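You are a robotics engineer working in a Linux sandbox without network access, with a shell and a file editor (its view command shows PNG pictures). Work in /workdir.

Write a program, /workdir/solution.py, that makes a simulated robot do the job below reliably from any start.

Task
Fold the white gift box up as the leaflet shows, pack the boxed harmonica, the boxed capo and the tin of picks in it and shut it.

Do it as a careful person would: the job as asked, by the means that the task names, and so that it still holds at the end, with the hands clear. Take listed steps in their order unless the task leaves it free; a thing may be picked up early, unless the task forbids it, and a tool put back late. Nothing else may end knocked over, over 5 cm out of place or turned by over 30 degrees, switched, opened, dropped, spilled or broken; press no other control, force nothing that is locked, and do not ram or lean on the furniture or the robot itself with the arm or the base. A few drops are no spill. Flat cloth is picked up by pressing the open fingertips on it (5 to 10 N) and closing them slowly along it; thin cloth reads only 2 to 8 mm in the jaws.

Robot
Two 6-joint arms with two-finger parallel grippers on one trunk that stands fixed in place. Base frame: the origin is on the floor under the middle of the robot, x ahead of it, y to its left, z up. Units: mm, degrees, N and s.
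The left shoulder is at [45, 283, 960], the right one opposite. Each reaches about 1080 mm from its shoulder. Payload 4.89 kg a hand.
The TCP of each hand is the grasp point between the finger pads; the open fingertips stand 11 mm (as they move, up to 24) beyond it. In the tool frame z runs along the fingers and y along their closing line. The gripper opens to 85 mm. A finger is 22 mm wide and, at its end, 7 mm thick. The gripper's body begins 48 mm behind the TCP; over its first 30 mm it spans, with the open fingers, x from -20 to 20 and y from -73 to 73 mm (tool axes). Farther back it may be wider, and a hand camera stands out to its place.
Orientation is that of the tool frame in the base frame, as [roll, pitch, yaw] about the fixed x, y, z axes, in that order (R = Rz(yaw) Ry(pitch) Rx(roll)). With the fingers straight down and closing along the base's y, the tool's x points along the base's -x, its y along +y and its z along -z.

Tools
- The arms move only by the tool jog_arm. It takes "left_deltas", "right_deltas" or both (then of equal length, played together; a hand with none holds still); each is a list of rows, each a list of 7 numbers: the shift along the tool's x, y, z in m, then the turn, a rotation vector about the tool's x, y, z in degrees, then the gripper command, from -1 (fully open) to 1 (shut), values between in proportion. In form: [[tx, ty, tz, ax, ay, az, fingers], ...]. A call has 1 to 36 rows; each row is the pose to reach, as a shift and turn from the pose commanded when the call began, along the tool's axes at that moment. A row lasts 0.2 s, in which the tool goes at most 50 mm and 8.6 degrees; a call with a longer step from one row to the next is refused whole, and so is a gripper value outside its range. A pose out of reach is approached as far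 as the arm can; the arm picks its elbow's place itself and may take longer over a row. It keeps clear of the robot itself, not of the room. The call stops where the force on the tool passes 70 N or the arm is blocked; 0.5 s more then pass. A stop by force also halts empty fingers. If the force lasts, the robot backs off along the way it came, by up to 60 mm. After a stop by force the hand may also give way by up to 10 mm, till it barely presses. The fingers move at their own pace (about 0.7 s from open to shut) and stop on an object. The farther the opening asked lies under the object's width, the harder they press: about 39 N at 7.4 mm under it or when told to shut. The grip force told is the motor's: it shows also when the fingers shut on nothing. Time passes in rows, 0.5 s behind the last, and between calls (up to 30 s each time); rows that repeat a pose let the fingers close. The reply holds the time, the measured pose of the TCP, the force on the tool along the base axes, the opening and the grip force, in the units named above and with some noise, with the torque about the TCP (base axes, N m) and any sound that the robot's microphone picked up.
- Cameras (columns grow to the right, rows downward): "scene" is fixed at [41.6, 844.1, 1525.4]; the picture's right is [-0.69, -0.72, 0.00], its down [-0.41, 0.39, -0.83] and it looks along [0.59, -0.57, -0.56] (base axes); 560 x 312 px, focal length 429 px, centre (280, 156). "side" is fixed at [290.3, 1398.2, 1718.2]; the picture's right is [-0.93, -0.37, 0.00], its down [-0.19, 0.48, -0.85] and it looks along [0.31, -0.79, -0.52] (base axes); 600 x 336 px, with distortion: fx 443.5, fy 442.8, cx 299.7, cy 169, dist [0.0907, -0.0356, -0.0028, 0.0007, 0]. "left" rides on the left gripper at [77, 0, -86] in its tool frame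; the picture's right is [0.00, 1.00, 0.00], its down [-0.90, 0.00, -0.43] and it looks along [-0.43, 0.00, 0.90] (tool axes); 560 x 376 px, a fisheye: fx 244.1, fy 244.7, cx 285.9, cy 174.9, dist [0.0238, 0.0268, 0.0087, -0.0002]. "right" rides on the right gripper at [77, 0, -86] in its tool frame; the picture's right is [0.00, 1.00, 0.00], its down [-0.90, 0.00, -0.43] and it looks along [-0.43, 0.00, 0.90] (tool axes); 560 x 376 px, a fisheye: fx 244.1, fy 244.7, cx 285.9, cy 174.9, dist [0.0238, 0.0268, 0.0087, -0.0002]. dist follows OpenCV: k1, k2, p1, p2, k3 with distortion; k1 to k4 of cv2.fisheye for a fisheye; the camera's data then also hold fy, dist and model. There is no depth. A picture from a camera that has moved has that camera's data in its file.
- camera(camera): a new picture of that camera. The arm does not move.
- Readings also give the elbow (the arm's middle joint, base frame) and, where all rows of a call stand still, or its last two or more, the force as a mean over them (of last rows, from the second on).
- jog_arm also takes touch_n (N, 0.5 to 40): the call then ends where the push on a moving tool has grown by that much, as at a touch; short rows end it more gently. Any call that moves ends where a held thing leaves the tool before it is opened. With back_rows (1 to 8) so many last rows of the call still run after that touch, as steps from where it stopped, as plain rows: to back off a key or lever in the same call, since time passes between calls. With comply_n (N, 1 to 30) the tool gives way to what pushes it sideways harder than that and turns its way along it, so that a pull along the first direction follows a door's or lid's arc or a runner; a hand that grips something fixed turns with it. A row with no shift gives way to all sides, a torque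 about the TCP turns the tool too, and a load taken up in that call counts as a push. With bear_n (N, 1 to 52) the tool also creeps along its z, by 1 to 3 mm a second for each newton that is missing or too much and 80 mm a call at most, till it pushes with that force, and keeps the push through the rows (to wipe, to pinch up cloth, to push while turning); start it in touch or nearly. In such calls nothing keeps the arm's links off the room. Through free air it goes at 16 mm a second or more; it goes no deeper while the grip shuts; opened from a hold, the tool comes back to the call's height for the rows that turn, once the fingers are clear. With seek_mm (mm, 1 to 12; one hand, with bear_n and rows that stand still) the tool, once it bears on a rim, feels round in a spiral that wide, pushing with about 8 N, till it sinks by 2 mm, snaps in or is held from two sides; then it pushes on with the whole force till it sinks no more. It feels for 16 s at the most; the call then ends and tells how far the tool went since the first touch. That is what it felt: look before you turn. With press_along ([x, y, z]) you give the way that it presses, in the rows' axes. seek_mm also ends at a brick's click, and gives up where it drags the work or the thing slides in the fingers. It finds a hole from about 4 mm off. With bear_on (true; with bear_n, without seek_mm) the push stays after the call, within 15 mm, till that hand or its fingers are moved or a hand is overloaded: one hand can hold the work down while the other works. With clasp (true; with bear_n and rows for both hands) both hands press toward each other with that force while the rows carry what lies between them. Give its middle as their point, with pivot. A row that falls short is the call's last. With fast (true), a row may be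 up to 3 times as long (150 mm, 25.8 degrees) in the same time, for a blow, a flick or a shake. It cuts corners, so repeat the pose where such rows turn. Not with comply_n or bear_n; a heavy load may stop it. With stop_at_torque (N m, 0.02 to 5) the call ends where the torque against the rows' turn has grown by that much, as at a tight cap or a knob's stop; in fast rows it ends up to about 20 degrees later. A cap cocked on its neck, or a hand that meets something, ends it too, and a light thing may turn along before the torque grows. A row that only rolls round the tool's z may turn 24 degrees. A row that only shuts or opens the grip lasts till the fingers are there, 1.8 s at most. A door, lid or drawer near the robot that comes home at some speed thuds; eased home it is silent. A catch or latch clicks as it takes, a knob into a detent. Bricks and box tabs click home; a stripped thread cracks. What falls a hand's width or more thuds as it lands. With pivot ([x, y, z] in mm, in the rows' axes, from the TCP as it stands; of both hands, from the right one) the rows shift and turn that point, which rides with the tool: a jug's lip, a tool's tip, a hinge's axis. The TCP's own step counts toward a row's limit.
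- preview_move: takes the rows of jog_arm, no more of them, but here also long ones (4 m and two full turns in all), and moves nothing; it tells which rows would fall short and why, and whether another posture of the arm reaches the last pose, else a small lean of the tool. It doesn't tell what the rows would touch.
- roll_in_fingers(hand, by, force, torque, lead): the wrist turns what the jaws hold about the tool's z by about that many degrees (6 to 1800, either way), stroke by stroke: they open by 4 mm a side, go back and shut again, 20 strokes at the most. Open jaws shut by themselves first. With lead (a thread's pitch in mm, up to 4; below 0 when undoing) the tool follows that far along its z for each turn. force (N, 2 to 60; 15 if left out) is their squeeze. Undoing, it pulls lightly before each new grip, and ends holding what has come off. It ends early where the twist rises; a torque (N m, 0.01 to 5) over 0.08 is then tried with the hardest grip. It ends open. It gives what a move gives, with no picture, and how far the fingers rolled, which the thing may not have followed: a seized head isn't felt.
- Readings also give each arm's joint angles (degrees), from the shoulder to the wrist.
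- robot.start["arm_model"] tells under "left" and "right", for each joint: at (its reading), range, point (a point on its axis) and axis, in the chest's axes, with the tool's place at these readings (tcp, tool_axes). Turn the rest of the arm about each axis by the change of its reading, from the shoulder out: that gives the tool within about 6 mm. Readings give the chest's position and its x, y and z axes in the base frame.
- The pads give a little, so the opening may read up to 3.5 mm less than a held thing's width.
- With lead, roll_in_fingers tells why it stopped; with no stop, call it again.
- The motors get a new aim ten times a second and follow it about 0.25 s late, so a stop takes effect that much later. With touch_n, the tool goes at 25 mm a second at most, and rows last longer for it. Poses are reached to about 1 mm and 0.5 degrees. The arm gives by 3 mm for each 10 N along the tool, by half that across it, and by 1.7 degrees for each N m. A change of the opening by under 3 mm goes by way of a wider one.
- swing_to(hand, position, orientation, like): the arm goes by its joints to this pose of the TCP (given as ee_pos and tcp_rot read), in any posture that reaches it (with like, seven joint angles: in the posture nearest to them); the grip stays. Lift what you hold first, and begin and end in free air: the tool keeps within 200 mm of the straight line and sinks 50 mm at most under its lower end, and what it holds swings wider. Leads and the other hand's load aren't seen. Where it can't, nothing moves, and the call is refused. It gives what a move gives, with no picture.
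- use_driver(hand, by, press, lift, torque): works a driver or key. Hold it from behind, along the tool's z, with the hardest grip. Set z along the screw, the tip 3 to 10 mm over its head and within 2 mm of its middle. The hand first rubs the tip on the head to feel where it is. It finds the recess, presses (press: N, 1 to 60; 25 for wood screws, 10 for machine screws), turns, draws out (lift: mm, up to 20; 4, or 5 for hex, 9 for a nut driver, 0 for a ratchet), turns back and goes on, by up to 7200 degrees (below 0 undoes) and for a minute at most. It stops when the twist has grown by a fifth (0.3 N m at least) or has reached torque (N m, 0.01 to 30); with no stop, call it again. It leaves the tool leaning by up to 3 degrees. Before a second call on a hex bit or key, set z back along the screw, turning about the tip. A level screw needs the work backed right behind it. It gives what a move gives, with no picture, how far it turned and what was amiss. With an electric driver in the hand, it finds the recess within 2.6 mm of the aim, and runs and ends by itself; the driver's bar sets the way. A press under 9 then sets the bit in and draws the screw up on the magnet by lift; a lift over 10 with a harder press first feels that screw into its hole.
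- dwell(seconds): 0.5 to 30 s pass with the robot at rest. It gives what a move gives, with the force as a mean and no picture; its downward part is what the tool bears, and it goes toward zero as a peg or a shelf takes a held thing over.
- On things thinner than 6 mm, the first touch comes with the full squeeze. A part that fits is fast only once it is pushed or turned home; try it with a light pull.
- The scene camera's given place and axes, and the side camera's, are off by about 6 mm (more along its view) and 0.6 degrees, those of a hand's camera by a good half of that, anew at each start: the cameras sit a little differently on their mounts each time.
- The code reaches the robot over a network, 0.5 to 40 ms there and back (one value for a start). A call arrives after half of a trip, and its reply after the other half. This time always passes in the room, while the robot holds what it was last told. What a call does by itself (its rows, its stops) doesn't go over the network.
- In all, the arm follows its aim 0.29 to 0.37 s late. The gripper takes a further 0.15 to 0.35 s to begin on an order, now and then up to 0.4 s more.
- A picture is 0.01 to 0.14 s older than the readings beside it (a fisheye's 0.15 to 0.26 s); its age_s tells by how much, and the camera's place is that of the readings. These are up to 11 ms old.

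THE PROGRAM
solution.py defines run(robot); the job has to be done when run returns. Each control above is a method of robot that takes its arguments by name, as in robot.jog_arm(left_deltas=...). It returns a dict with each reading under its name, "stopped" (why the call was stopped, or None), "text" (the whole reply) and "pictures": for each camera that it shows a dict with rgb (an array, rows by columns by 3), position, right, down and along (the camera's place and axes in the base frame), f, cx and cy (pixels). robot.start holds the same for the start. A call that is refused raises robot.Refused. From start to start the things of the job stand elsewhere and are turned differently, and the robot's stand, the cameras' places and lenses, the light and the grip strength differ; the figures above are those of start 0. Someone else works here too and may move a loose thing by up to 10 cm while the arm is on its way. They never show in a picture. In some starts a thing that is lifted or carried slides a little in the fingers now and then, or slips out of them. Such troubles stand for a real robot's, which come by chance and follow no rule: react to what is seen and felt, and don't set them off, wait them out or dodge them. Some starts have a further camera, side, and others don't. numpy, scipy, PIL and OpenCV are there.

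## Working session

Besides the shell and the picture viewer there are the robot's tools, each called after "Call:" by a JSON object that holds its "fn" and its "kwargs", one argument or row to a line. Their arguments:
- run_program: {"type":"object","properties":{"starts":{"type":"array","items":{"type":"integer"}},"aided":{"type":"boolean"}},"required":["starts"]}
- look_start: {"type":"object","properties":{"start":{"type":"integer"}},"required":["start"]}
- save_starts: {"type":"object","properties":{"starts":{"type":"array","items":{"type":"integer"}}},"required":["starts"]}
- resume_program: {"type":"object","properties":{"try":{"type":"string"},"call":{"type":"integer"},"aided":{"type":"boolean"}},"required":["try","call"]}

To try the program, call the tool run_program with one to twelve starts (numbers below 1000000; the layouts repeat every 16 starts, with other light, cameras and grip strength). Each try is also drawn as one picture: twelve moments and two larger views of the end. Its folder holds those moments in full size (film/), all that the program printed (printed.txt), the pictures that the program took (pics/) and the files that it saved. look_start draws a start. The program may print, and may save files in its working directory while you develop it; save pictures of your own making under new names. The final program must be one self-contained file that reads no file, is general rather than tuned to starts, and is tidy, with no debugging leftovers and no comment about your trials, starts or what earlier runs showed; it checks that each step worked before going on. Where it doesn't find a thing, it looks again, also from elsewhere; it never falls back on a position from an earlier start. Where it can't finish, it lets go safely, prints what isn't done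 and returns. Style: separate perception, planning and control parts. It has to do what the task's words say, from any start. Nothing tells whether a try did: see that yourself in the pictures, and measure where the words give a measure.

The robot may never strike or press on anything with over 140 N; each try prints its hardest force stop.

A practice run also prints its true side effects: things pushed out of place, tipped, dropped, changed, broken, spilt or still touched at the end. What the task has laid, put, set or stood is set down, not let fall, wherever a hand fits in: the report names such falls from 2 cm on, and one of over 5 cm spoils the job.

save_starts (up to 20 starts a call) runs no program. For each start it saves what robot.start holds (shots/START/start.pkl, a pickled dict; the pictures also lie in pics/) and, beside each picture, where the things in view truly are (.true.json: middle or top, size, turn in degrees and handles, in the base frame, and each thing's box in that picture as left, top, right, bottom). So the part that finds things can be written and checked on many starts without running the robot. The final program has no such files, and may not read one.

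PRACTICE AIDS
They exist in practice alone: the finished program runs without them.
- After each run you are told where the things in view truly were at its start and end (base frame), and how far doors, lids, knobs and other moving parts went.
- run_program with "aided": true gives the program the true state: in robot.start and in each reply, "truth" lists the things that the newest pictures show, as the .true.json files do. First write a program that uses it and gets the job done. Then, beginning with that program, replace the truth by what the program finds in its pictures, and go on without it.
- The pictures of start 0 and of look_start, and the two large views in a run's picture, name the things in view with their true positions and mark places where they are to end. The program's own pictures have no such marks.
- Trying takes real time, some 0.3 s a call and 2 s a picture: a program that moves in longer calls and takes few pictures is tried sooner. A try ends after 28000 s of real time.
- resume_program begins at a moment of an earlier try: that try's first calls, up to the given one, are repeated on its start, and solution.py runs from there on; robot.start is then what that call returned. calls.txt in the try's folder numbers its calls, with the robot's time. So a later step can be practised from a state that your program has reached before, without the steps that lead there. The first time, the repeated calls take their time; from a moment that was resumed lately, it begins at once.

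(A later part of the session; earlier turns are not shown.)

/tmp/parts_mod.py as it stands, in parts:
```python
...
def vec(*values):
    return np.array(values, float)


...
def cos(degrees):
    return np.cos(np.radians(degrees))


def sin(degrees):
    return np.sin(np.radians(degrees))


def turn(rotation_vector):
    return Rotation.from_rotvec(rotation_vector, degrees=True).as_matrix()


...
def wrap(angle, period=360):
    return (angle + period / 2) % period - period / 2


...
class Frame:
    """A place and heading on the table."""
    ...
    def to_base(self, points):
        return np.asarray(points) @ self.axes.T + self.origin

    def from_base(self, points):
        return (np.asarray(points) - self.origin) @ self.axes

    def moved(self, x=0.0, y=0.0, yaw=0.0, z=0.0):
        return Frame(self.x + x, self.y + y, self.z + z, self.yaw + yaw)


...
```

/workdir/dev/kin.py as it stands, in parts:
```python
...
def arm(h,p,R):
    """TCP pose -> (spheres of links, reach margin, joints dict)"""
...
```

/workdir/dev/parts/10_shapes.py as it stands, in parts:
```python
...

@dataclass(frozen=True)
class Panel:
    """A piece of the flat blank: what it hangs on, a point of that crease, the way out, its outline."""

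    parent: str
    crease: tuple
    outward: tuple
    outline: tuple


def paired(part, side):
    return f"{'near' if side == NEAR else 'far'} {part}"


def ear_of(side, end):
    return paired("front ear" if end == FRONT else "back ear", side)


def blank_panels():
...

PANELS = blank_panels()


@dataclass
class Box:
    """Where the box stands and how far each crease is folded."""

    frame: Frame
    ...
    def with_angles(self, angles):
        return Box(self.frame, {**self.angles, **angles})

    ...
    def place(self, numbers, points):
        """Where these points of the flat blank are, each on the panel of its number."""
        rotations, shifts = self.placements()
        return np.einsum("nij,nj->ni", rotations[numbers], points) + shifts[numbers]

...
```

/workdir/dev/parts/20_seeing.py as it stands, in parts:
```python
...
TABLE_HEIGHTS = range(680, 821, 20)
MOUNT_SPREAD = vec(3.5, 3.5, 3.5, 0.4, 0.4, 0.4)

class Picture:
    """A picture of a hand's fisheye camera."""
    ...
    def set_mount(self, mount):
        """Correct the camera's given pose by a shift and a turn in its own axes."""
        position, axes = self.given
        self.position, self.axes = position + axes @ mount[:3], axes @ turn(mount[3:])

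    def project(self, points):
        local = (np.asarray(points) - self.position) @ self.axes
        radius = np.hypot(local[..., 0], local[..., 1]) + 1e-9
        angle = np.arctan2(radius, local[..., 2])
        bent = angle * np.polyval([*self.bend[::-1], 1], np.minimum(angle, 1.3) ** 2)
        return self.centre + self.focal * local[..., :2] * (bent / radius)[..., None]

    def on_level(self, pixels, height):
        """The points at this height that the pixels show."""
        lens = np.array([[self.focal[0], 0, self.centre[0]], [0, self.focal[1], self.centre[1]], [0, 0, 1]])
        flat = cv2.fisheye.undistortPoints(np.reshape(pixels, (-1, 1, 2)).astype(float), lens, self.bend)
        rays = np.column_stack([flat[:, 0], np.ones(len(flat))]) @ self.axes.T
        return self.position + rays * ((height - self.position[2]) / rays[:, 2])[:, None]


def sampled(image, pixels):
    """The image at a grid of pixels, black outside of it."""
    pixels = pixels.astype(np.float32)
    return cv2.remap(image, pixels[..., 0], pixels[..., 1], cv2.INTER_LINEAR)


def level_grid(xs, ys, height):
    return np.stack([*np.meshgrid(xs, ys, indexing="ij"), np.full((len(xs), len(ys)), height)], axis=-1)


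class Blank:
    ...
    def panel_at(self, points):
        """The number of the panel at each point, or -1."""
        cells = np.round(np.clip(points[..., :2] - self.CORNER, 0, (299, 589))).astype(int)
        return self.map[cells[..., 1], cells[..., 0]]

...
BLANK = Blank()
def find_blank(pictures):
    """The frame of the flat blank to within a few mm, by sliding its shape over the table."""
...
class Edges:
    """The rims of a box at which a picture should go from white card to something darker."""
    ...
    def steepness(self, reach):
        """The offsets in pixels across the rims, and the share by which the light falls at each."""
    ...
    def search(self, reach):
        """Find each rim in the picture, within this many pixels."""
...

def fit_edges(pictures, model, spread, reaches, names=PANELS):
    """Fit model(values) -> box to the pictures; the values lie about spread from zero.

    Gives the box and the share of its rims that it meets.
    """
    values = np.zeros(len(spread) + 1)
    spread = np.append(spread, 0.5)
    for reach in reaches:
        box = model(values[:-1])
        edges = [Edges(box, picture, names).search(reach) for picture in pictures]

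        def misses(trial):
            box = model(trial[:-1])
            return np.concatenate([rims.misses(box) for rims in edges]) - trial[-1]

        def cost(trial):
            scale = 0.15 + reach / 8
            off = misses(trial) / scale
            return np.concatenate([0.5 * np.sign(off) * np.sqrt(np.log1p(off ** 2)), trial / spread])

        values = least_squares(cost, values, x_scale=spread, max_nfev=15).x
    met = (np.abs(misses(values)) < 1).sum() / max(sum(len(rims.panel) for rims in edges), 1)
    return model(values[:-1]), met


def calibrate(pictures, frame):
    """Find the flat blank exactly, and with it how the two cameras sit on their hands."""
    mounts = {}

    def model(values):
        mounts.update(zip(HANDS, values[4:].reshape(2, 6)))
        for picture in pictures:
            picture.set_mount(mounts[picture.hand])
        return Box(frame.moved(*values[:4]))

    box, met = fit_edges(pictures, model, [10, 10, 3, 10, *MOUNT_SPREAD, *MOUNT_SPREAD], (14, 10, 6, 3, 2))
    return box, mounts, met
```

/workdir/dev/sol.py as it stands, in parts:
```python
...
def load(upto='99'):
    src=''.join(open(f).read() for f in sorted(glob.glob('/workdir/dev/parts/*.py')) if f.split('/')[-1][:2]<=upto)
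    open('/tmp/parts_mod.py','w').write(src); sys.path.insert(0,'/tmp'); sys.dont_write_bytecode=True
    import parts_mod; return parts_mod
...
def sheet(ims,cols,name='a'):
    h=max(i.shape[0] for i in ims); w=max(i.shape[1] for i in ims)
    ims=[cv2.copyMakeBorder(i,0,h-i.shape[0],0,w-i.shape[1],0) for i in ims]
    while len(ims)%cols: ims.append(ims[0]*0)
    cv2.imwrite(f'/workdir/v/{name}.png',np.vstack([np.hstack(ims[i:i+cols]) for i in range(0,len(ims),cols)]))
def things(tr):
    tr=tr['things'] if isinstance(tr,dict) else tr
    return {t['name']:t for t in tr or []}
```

```bash
cd /workdir; python3 - <<'E'
s=open('dev/parts/20_seeing.py').read()
old=s[s.index("def fit_edges("):s.index("def calibrate(")]
new='''def fit_edges(pictures, model, spread, reaches, names=PANELS):
    """Fit model(values) -> box to the pictures; the values are expected within about spread of zero.

    Gives the box and the number of rim points that it meets.
    """
    spread = np.append(spread, 0.25)
    values = np.zeros(len(spread))
    for reach in reaches:
        box = model(values[:-1])
        edges = [Edges(box, picture, names).search(reach) for picture in pictures]

        def misses(trial):
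            box = model(trial[:-1])
            return np.concatenate([rims.misses(box) for rims in edges]) - BLOOM - trial[-1]

        def cost(trial):
            off = misses(trial) / (0.25 + reach / 8)
            return np.concatenate([0.5 * np.sign(off) * np.sqrt(np.log1p(off ** 2)), trial / spread])

        values = least_squares(cost, values, x_scale=spread, max_nfev=15).x
    return model(values[:-1]), int((np.abs(misses(values)) < 1).sum())


'''
s=s.replace(old,new).replace("MOUNT_SPREAD = ","BLOOM = 0.6  # pixels by which white card looks wider than it is\nMOUNT_SPREAD = ")
s=s.replace("def calibrate(pictures, frame):","def calibrate(pictures, frame, height_spread):").replace("[10, 10, 3, 10, *MOUNT_SPREAD, *MOUNT_SPREAD]","[10, 10, 3, height_spread, *MOUNT_SPREAD, *MOUNT_SPREAD]")
s=s.replace("    return box, mounts, met\n","    return box, mounts, met\n")
s+='''def search_frame(box, pictures, names, span):
    """The box, moved by up to span to where its rims best part white from dark."""
    steps = np.linspace(-span, span, 2 * int(span / 6) + 1)
    shifts = level_grid(steps, steps, 0).reshape(-1, 1, 3)
    edges = [Edges(box, picture, names) for picture in pictures]
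    best_score, best = -np.inf, box
    for yaw in np.linspace(-span / 4, span / 4, 2 * int(span / 12) + 1):
        frame, score = box.frame.moved(yaw=yaw), np.zeros(len(shifts))
        for rims in (rims for rims in edges if len(rims.panel)):
            pixels = rims.picture.project(frame.to_base(box.place(rims.panel, rims.flat)) + shifts)
            inside, outside = (sampled(rims.picture.light, pixels + way * 5 * rims.across) for way in (-1, 1))
            score += np.where(outside > 0.2 * inside, np.clip(1 - outside / (inside + 1), 0, 0.3), 0).sum(axis=1)
        if score.max() > best_score:
            best_score, best = score.max(), Box(frame.moved(*shifts[score.argmax(), 0, :2]), box.angles)
    return best


def search_angle(box, pictures, name, low, high, names):
    """The box with this crease at the angle at which the named panels' rims show best."""
    def score(candidate):
        falls = np.concatenate([Edges(candidate, picture, names).steepness(2)[1][:, 2:].max(axis=1) for picture in pictures])
        return np.clip(falls, 0, 0.2).sum() / (len(falls) + 15)

    return max((box.with_angles({name: angle}) for angle in np.arange(low, high + 1, 2)), key=score)


def track_box(box, pictures, ranges, span=0):
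    """Find the box anew. The creases in ranges may lie anywhere in theirs; the others have moved little."""
    def panels_without(creases):
        return [name for name in PANELS if not set(creases) & set(lineage(name))]

    def refined(box, creases, reaches, names):
        def model(values):
            angles = {name: box.angles[name] + change for name, change in zip(creases, values[3:])}
            return Box(box.frame.moved(*values[:3]), {**box.angles, **angles})

        return fit_edges(pictures, model, [4, 4, 1.5] + [2] * len(creases), reaches, names)

    steady = panels_without(ranges)
    if span:
        box = search_frame(box, pictures, steady, span)
    box, _ = refined(box, [], (9, 5), steady)
    for index, (name, (low, high)) in enumerate(ranges.items()):
        carried = [panel for panel in panels_without(list(ranges)[index + 1:]) if name in lineage(panel)]
        box = search_angle(box, pictures, name, low, high, carried)
    return refined(box, [name for name, angle in box.angles.items() if abs(angle) > 4], (4, 2), PANELS)


class Table:
    """Where the table top is bare, and where its near edge runs."""

    CELL = 4
    XS, YS = np.arange(400, 1200, CELL), np.arange(-700, 700, CELL)

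    def __init__(self, pictures, blank):
        self.height = blank.frame.z
        grid = level_grid(self.XS, self.YS, self.height)
        covered = (BLANK.panel_at(blank.frame.from_base(grid)) >= 0).astype(np.uint8)
        around = (cv2.dilate(covered, np.ones((31, 31))) > cv2.dilate(covered, np.ones((7, 7)))) & (grid[..., 0] > blank.frame.x)
        bare_votes, other_votes = np.zeros((2, *covered.shape))
        for picture in pictures:
            colours = cv2.blur(sampled(picture.rgb, picture.project(grid)), (2, 2))
            light = colours.mean(axis=2)
            tint = colours / (light[..., None] + 1)
            steep = picture.position[2] - self.height > 0.6 * np.linalg.norm(grid - picture.position, axis=2)
            shown = cv2.erode(((light > 42) & steep).astype(np.uint8), np.ones((3, 3))) > 0
            if (around & shown).sum() > 300:
                bare = np.linalg.norm(tint - np.median(tint[around & shown], axis=0), axis=2) < 0.09
                bare &= light < 1.45 * np.median(light[around & shown])
                bare_votes += bare & shown
                other_votes += ~bare & shown
        self.bare = bare_votes > 0.4 * other_votes
        self.other = (other_votes > 0) & ~self.bare & (covered == 0)

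    def near_edge(self):
        """The x of the edge that faces the robot, or None."""
        starts = [self.XS[row] - self.CELL / 2
                  for bare, other in zip(self.bare.T, self.other.T) for row in range(6, len(bare) - 8)
                  if bare[row:row + 8].all() and other[row - 6:row].all() and not bare[:row].sum() > 10]
        return float(np.median(starts)) if len(starts) > 20 else None

    def room_at(self, points):
        """How far each point is from anything but bare table."""
        room = cv2.distanceTransform(self.bare.astype(np.uint8), cv2.DIST_L2, 5) * self.CELL
        cells = (np.asarray(points)[..., :2] - (self.XS[0], self.YS[0])) / self.CELL
        cells = np.round(np.clip(cells, 0, np.subtract(room.shape, 1))).astype(int)
        return room[cells[..., 0], cells[..., 1]]


@dataclass
class Sighting:
    """An item as it lies: the middle of its foot, its width, length and height, and how well that fits."""

    frame: Frame
    size: tuple
    misfit: float = 0.0

    def corners(self):
        return self.frame.to_base(np.array(list(np.ndindex(2, 2, 2))) * self.size - vec(*self.size[:2], 0) / 2)


def coloured_patches(picture, item):
    """The outlines of the patches that have the item's colour."""
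    hue, saturation, value = cv2.cvtColor(cv2.GaussianBlur(picture.rgb, (0, 0), 0.7), cv2.COLOR_RGB2HSV).transpose(2, 0, 1)
    mask = (np.abs(wrap(hue - item.hue)) < item.hue_range) & (saturation > item.saturation) & (value > 40)
    mask = cv2.morphologyEx(mask.astype(np.uint8), cv2.MORPH_CLOSE, np.ones((5, 5)))
    outlines, _ = cv2.findContours(mask, cv2.RETR_EXTERNAL, cv2.CHAIN_APPROX_SIMPLE)
    return [outline[:, 0].astype(float) for outline in outlines if cv2.contourArea(outline) > 120]


def find_item(picture, item, level):
    """The item where it lies on this level, on whichever face, or None."""
    directions = np.array([(cos(angle), sin(angle)) for angle in range(0, 360, 10)]).T
    sightings = []
    for outline in coloured_patches(picture, item):
        extent = (outline @ directions).max(axis=0) + 0.5
        for height in item.size:
            width, length = sorted(set(item.size) - {height}) if len(set(item.size)) == 3 else sorted(
                np.delete(item.size, item.size.index(height)))
            ground = picture.on_level(outline, level + 0.6 * height)[:, :2]
            (x, y), sides, yaw = cv2.minAreaRect(ground.astype(np.float32))
            if not (0.7 * length < max(sides) < length + 2.5 * height and 0.7 * width < min(sides) < width + 2.5 * height):
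                continue

            def misses(place):
                corners = Sighting(Frame(*place[:2], level, place[2]), (width, length, height)).corners()
                return (picture.project(corners) @ directions).max(axis=0) - extent

            fit = min((least_squares(misses, (x, y, yaw + more), loss="soft_l1") for more in (0, 90)), key=lambda fit: fit.cost)
            frame = Frame(*fit.x[:2], level, wrap(fit.x[2], 180))
            misfit = np.sqrt(np.mean(fit.fun ** 2)) * np.linalg.norm(frame.origin - picture.position) / picture.focal[0]
            sightings.append(Sighting(frame, (width, length, height), misfit * (1 if height == item.size[2] else 1.5)))
    return min((sighting for sighting in sightings if sighting.misfit < 3), key=lambda s: s.misfit, default=None)


'''
open('dev/parts/20_seeing.py','w').write(s)
s=open('dev/parts/10_shapes.py').read()
s=s.replace('''PANELS = blank_panels()
''','''PANELS = blank_panels()


def lineage(name):
    """The panel and all that it hangs on."""
    return [name, *lineage(PANELS[name].parent)] if name else []
''')
s=s[:s.index("@dataclass(frozen=True)\nclass Item")]+'''@dataclass(frozen=True)
class Item:
    """A thing to pack: its width, length and height, and the colour of its wrapping."""

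    name: str
    size: tuple
    hue: float
    hue_range: float
    saturation: float


HARMONICA = Item("harmonica", (31, 105, 21), 355, 20, 0.35)
CAPO = Item("capo", (36, 75, 18), 47, 15, 0.42)
TIN = Item("tin of picks", (44, 44, 17), 180, 25, 0.28)
ITEMS = (TIN, HARMONICA, CAPO)


'''
open('dev/parts/10_shapes.py','w').write(s)
E
cat > /tmp/t4.py <<'E'
import sys,time; sys.path.insert(0,'/workdir/dev')
from sol import *
S=load('20'); np.set_printoptions(suppress=True,precision=1,linewidth=200)
ims=[]; NM={'harmonica':'boxed harmonica','capo':'boxed capo','tin of picks':'tin of picks'}
for n in (0,1,5,9,13,15):
    v=pickle.load(open(f'/workdir/runs/039_start{n}/views.pkl','rb')); st=pickle.load(open(f'/workdir/shots/{n}/start.pkl','rb'))
    T={}; [T.update(things(x[4])) for x in v[:2]]
    P=[(t,S.Picture(h,p)) for t,h,p,_,_ in v]; f=S.find_blank([p for t,p in P if t=='survey'])
    use=[p for t,p in P if t!='after']; b,m,met=S.calibrate(use,S.Frame(f.x,f.y,740,f.yaw),.3); g=b.frame
    P0=[S.Picture(h,st['pictures'][h]) for h in S.HANDS]
    for p in P0+[p for t,p in P]: p.set_mount(m[p.hand])
    t0=time.time(); tb=S.Table(use+P0,b); print(n,np.array([g.x,g.y,g.z,g.yaw]),met,'edge',tb.near_edge(),round(time.time()-t0,1))
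    ims.append(np.dstack([tb.bare*255,tb.bare*255,tb.other*255]).astype(np.uint8))
    for it in S.ITEMS:
        t=T[NM[it.name]]; out=[]
        for p in P0+use:
            s=S.find_item(p,it,740)
            if s: out.append('%.0f,%.0f,%.0f(%.1f%s)'%(s.frame.x-t['centre'][0],s.frame.y-t['centre'][1],S.wrap(s.frame.yaw-t['yaw'],90 if it is S.TIN else 180),s.misfit,'' if s.size==it.size else '!'))
        print('    ',it.name,' '.join(out))
    t0=time.time(); A=[p for t,p in P if t=='after']; b2,met=S.track_box(b,A,{},110); g=b2.frame; print('  after',np.array([g.x,g.y,g.yaw]),met,things(v[-1][4])['white gift box']['centre'],things(v[-1][4])['white gift box']['yaw'],round(time.time()-t0,1))
sheet(ims,3)
E
python3 /tmp/t4.py
```

```text
0 [ 833.2 -120.4  740.    36.9] 1522 edge 674.0 0.2
     tin of picks 1,-1,2(1.8) 1,1,1(1.7) 2,1,1(1.7)
     harmonica 1,-0,-1(1.0) 3,4,2(1.6) -0,-0,-1(1.0) 2,4,0(1.1) 0,1,-0(0.7) 1,1,0(0.7)
     capo -0,-5,-2(2.0) 0,-2,-1(1.6) -1,-4,-2(2.2) -1,-1,0(1.2) -1,-6,-3(1.6) -0,-0,1(0.8) -1,-1,0(0.8) -1,0,1(0.8)
  after [ 791.5 -101.    19.2] 397 [791.0, -100.0, 741.0] 19.0 1.4
1 [ 845.9 -147.6  739.9   13.1] 1723 edge 722.0 0.2
     tin of picks 1,0,2(1.9) 0,-0,-4(1.7) -0,0,0(1.4) 1,1,-2(1.3)
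     harmonica 0,1,0(1.0) 0,3,0(1.8) -0,1,0(0.9) -0,3,0(1.8) -1,1,-0(1.0) -0,1,-0(1.0)
     capo -0,0,1(1.4) 1,-3,-8(1.8) 0,0,1(1.0) 1,2,-12(2.8) 1,0,1(0.8) 1,0,1(0.7)
  after [ 839.9 -104.     6.6] 341 [839.0, -104.0, 741.0] 7.0 1.4
5 [ 774.4 -118.2  740.    -0.3] 1554 edge 622.0 0.2
     tin of picks -1,-1,1(0.9) -1,-1,1(1.4) -1,-1,-1(1.6) -1,-0,-1(1.2)
     harmonica -1,-1,-0(1.2) -0,4,1(1.0) -1,-1,-0(1.1) -1,3,0(1.0)
     capo -1,1,-1(0.8) -0,1,-1(1.0) -0,0,1(1.0) 0,0,1(0.7)
  after [737.5 -94.8  -0.8] 419 [738.0, -95.0, 742.0] -1.0 1.3
9 [ 832.7 -132.   740.    29.6] 1505 edge 674.0 0.2
     tin of picks 3,0,-2(1.7) 2,-1,-0(2.9) 3,1,2(1.9) 3,1,0(2.6) 3,2,0(1.8)
     harmonica 3,-1,-0(1.5) 4,0,-1(1.5) 2,-1,1(0.9) 3,2,0(1.9) 2,1,0(0.7) 2,1,0(0.7)
     capo -0,-5,5(2.0) -1,-2,3(2.2) -1,0,-0(1.8) -1,1,-1(1.7) -1,0,-0(1.6)
  after [795.3 -99.7  13.8] 404 [795.0, -100.0, 741.0] 14.0 1.2
13 [ 716.7 -162.9  739.9  -28.5] 1598 edge 574.0 0.2
     tin of picks 3,0,-1(2.9) 0,-0,-0(2.5) 1,1,-0(1.8) 0,1,0(1.7)
     harmonica -0,1,-0(0.8) -1,1,1(0.8) -1,1,0(0.9) -2,2,-0(0.8)
     capo 0,-5,5(1.9) -0,-1,0(0.8) 1,-3,2(1.3) 0,-0,-1(0.8) -1,-0,-1(0.6)
  after [ 688.3 -102.   -11.3] 445 [688.0, -102.0, 742.0] -11.0 1.3
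15 [744.7 -63.4 740.  -23.9] 1617 edge 574.0 0.2
     tin of picks -0,-0,0(1.5) -1,0,0(1.5) -1,1,0(1.7)
     harmonica 0,1,1(0.9) -1,-0,1(1.2)
     capo 1,-1,-1(1.4) 2,-5,-1(1.9) 2,-0,1(1.2)
  after [683.9 -76.  -12.5] 498 [684.0, -75.0, 742.0] -13.0 1.2
```

View /workdir/v/a.png

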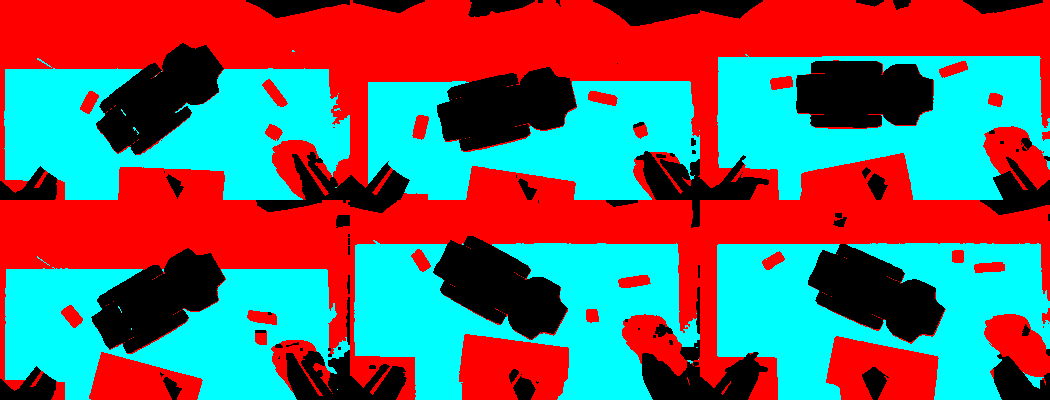

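```bash
cd /workdir; cat > /tmp/t5.py <<'E'
import sys,time; sys.path.insert(0,'/workdir/dev')
from sol import *
S=load('20'); np.set_printoptions(suppress=True,precision=1,linewidth=200)
ims=[]; NM={'harmonica':'boxed harmonica','capo':'boxed capo','tin of picks':'tin of picks'}
cal=pickle.load(open('/tmp/cal.pkl','rb'))
for n in (0,1,9,13,15):
    v=pickle.load(open(f'/workdir/runs/039_start{n}/views.pkl','rb'))
    T={}; [T.update(things(x[4])) for x in v[:2]]
    P=[S.Picture(h,p) for t,h,p,_,_ in v]
    for p in P: p.set_mount(cal[n][1][p.hand])
    for it in S.ITEMS:
        t=T[NM[it.name]]; tr=S.Sighting(S.Frame(*t['centre'][:2],740,t['yaw']),it.size); k=0
        for p in sorted(P,key=lambda p:np.linalg.norm(p.position-t['centre'])):
            s=S.find_item(p,it,740)
            if not s: continue
            c=p.project(tr.corners()); o=c.mean(0).round()-45
            M=np.array([[3,0,-3*o[0]+1],[0,3,-3*o[1]+1]]); im=cv2.warpAffine(p.rgb[:,:,::-1].astype(np.uint8),M,(270,270),flags=cv2.INTER_CUBIC)
            for q in c: cv2.circle(im,tuple(((q-o)*3+1).round().astype(int).tolist()),2,(0,255,0),-1)
            for ol in S.coloured_patches(p,it): cv2.polylines(im,[((ol-o)*3+1).astype(np.int32)],True,(255,0,255),1)
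            ims.append(im); k+=1
            if k==2: break
sheet(ims,6)
E
python3 /tmp/t5.py
```

```text
(no output)
```

View /workdir/v/a.png

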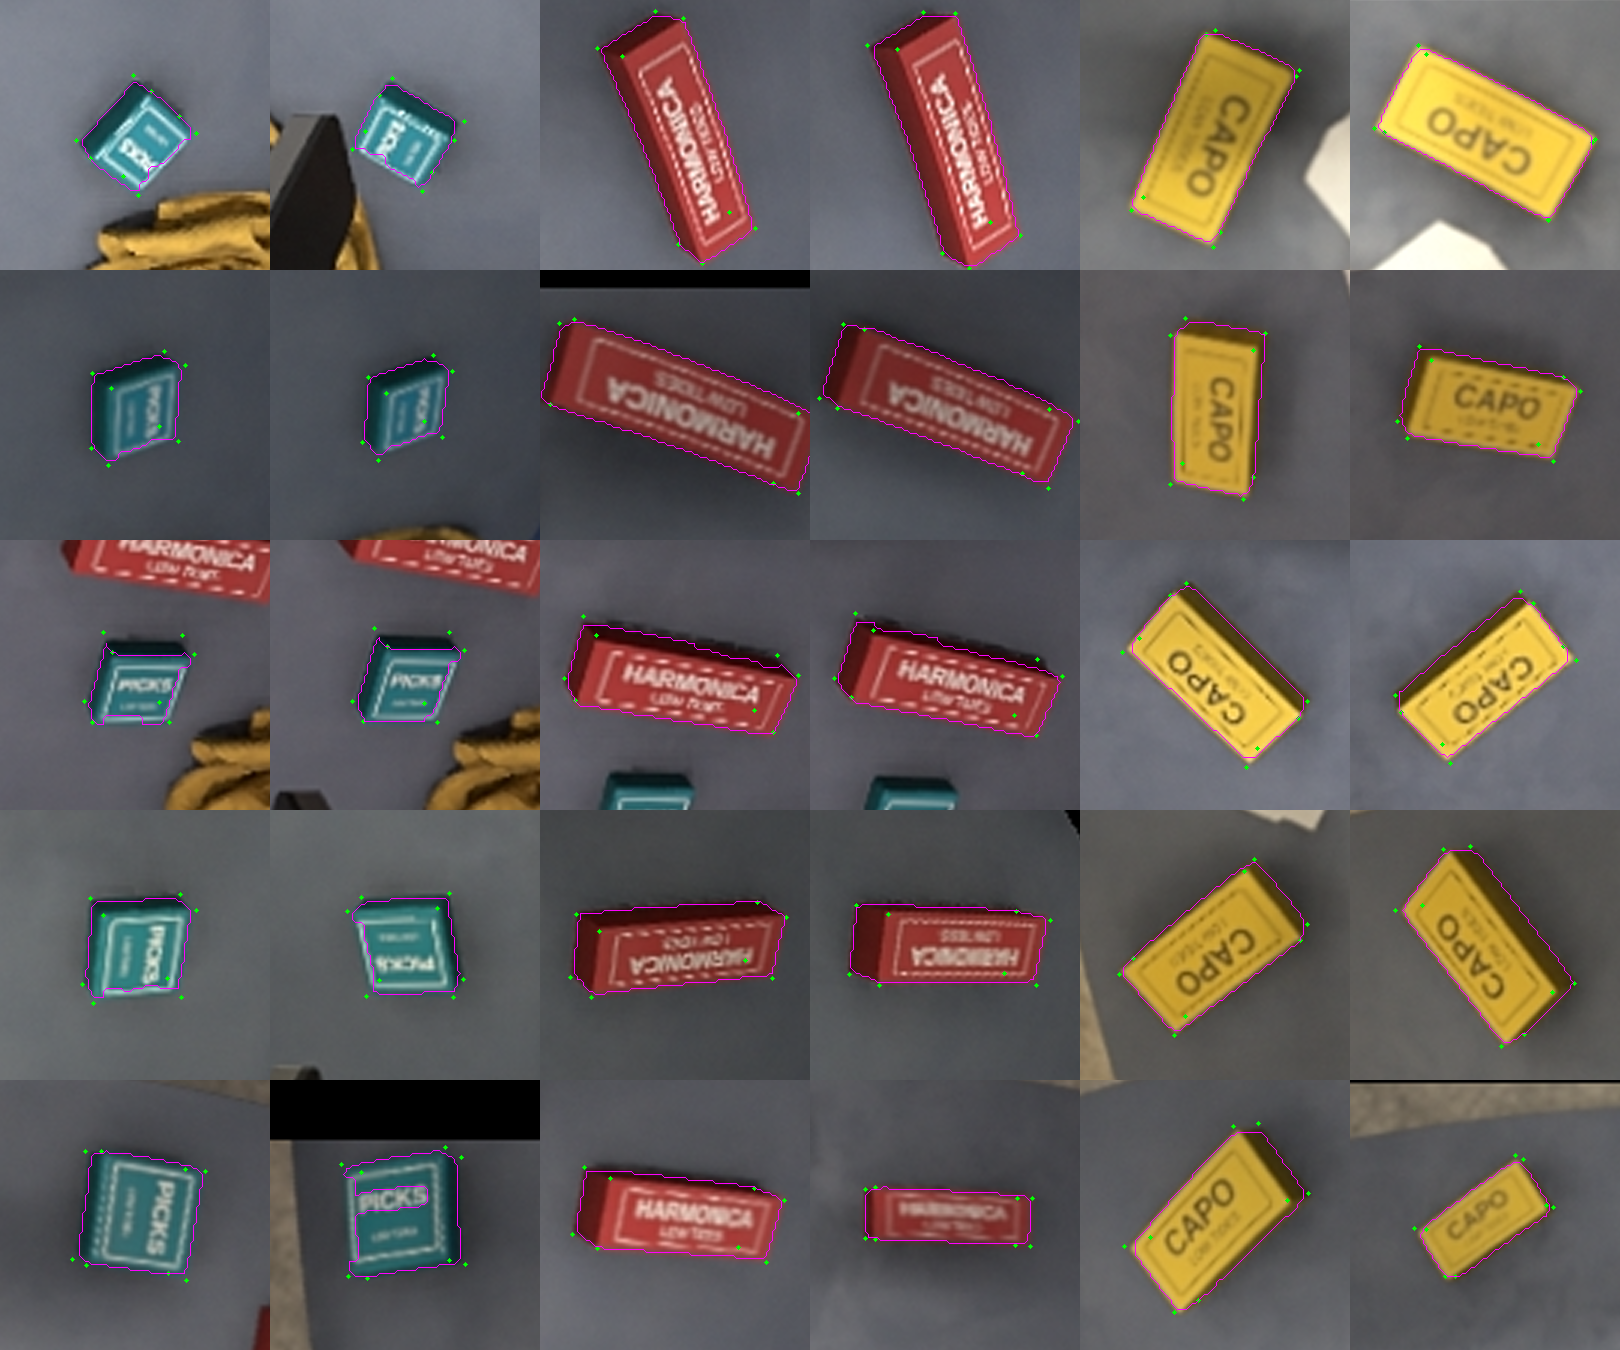

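```bash
cd /workdir; sed -i 's/(value > 40)/(value > 18)/' dev/parts/20_seeing.py; python3 /tmp/t4.py | cut -c1-200 | head -20; cat > /tmp/t6.py <<'E'
import sys,glob; sys.path.insert(0,'/workdir/dev')
from sol import *
from kin import arm
S=load('20'); np.set_printoptions(suppress=True,precision=0,linewidth=200)
for n in range(16):
    T={}
    for f in glob.glob(f'/workdir/shots/{n}/pics/*.true.json'): T.update(things(json.load(open(f))))
    out=[]
    for nm in ('boxed harmonica','tin of picks','boxed capo'):
        t=T[nm]; h='left' if t['centre'][1]>0 else 'right'
        for lean in range(0,30):
            R=S.turn(-lean*S.Y)@S.DOWN; p=np.array([*t['centre'][:2],746])-24*R[:,2]
            if arm(h,p,R)[1]>6: break
        out.append('%s %s yaw %4.0f lean %2d'%(nm[-4:],np.array(t['centre'][:2]),S.wrap(t['yaw'],180),lean))
    print(n,T['white gift box']['centre'][:2],T['white gift box']['yaw'],' | '.join(out))
E
python3 /tmp/t6.py; python3 -c "
import pickle; s=pickle.load(open('/workdir/shots/0/start.pkl','rb')); print(s['arm_model']['left'])"
```

```text
0 [ 833.2 -120.4  740.    36.9] 1522 edge 674.0 0.2
     tin of picks 1,-1,2(1.8) 1,1,1(1.7) 2,1,1(1.7)
     harmonica 1,-0,-1(1.0) 3,4,2(1.6) -0,-0,-1(1.0) 2,4,0(1.1) 0,1,-0(0.7) 1,1,0(0.7)
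     capo -0,-5,-2(2.0) 0,-2,-1(1.6) -1,-4,-2(2.2) -1,-1,0(1.2) -1,-8,0(1.3) -0,-0,1(0.8) -1,-1,0(0.8) -1,0,1(0.8)
  after [ 791.5 -101.    19.2] 397 [791.0, -100.0, 741.0] 19.0 1.4
1 [ 845.9 -147.6  739.9   13.1] 1723 edge 722.0 0.2
     tin of picks 1,0,2(1.9) 0,-0,-4(1.7) -0,0,0(1.3) 1,1,-2(1.3)
     harmonica 0,1,0(1.0) 0,3,0(1.8) -0,1,0(0.9) -0,3,0(1.8) -1,1,-0(1.0) -0,1,-0(1.0)
     capo -0,0,1(1.4) 1,-3,-8(1.8) 0,0,1(1.0) 1,2,-12(2.8) 1,0,1(0.8) 1,0,1(0.7)
  after [ 839.9 -104.     6.6] 341 [839.0, -104.0, 741.0] 7.0 1.5
5 [ 774.4 -118.2  740.    -0.3] 1554 edge 622.0 0.2
     tin of picks -1,-1,1(0.9) -1,-1,1(1.4) -1,-1,-1(1.6) -1,-0,-1(1.2)
     harmonica -1,-1,-0(1.2) -0,4,1(1.0) -1,-1,-0(1.1) -1,3,0(1.0)
     capo -1,1,-1(0.8) -0,1,-1(1.0) -0,0,1(1.0) 0,0,1(0.7)
  after [737.5 -94.8  -0.8] 419 [738.0, -95.0, 742.0] -1.0 1.2
9 [ 832.7 -132.   740.    29.6] 1505 edge 674.0 0.2
     tin of picks 4,1,3(1.5) 2,-1,-0(2.9) 3,1,2(1.9) 2,1,0(2.5) 3,2,0(1.8)
     harmonica 3,-1,-0(1.5) 4,0,-1(1.5) 2,-1,1(0.9) 3,2,0(1.9) 2,1,1(0.7) 2,1,0(0.7)
     capo -0,-5,5(2.0) -1,-2,3(2.2) -1,0,-0(1.8) -1,1,-1(1.7) -1,0,-0(1.6)
  after [795.3 -99.7  13.8] 404 [795.0, -100.0, 741.0] 14.0 1.3
0 [833.0, -120.0] 37.0 nica [766. 389.] yaw  -53 lean  0 | icks [919. 384.] yaw  -31 lean  0 | capo [ 803. -343.] yaw   62 lean  0
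1 [846.0, -147.0] 13.0 nica [789. 303.] yaw  -12 lean  0 | icks [912. 454.] yaw  -70 lean  0 | capo [ 898. -417.] yaw   77 lean  0
2 [757.0, -132.0] 5.0 nica [740. 423.] yaw   14 lean  0 | icks [921. 388.] yaw  -35 lean  0 | capo [ 777. -374.] yaw  -45 lean  0
3 [755.0, -102.0] 2.0 nica [786. 318.] yaw  -90 lean  0 | icks [680. 300.] yaw   13 lean  0 | capo [ 643. -340.] yaw   12 lean  0
4 [801.0, -156.0] -7.0 nica [715. 382.] yaw  -11 lean  0 | icks [926. 396.] yaw   33 lean  0 | capo [ 801. -462.] yaw  -67 lean  0
5 [774.0, -118.0] 0.0 nica [674. 309.] yaw   19 lean  0 | icks [794. 473.] yaw   74 lean  0 | capo [ 728. -374.] yaw    7 lean  0
6 [758.0, -11.0] -9.0 nica [866. 397.] yaw    3 lean  0 | icks [770. 479.] yaw   30 lean  0 | capo [ 812. -314.] yaw   41 lean  0
7 [749.0, -28.0] -1.0 nica [735. 454.] yaw   16 lean  0 | icks [602. 396.] yaw   31 lean  0 | capo [ 690. -362.] yaw  -20 lean  0
8 [799.0, -13.0] 12.0 nica [806. 431.] yaw   84 lean  0 | icks [668. 430.] yaw  -38 lean  0 | capo [ 717. -306.] yaw  -84 lean  0
9 [833.0, -132.0] 30.0 nica [859. 341.] yaw   -8 lean  0 | icks [937. 338.] yaw   -2 lean  0 | capo [ 858. -412.] yaw  -50 lean  0
10 [753.0, -176.0] -14.0 nica [745. 370.] yaw  -90 lean  0 | icks [614. 300.] yaw   21 lean  0 | capo [ 724. -469.] yaw    1 lean  0
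11 [780.0, -125.0] 13.0 nica [863. 390.] yaw   73 lean  0 | icks [667. 381.] yaw   -9 lean  0 | capo [ 783. -374.] yaw  -16 lean  0
12 [770.0, -162.0] 8.0 nica [624. 323.] yaw    3 lean  0 | icks [790. 259.] yaw   77 lean  0 | capo [ 677. -499.] yaw   -8 lean  0
13 [717.0, -162.0] -29.0 nica [722. 424.] yaw    9 lean  0 | icks [854. 262.] yaw  -85 lean  0 | capo [ 640. -417.] yaw  -58 lean  0
14 [800.0, -102.0] 16.0 nica [987. 381.] yaw  -79 lean  2 | icks [855. 390.] yaw   78 lean  0 | capo [ 697. -381.] yaw  -71 lean  0
15 [744.0, -63.0] -24.0 nica [667. 449.] yaw    3 lean  0 | icks [624. 325.] yaw   89 lean  0 | capo [ 636. -407.] yaw   30 lean  0
{'at': [6.36, 18.54, 0.0, 82.84, 101.38, 90.0, 6.36], 'range': [[-170.0, 170.0], [-95.0, 112.0], [0.0, 0.0], [2.0, 164.0], [-66.0, 273.0], [-170.0, 170.0], [-175.0, 175.0]], 'point': [[60.0, 420.0, 0.0], [44.7, 282.8, 0.0], [44.7, 282.8, 0.0], [193.5, 398.1, 402.9], [575.5, 355.5, 325.6], [561.4, 229.3, 325.6], [660.8, 218.2, 225.6]], 'axis': [[0.0, 0.0, -1.0], [0.1107, 0.9938, 0.0], [0.0, 0.0, 0.0], [0.1107, 0.9938, 0.0], [-0.1107, -0.9938, 0.0], [0.9938, -0.1107, 0.0], [0.0, 0.0, 1.0]], 'slides': [False, False, False, False, False, False, False], 'tcp': [660.8, 218.2, 83.6], 'tool_axes': [[-1.0, 0.0, 0.0], [0.0, 1.0, 0.0], [0.0, 0.0, -1.0]]}
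```

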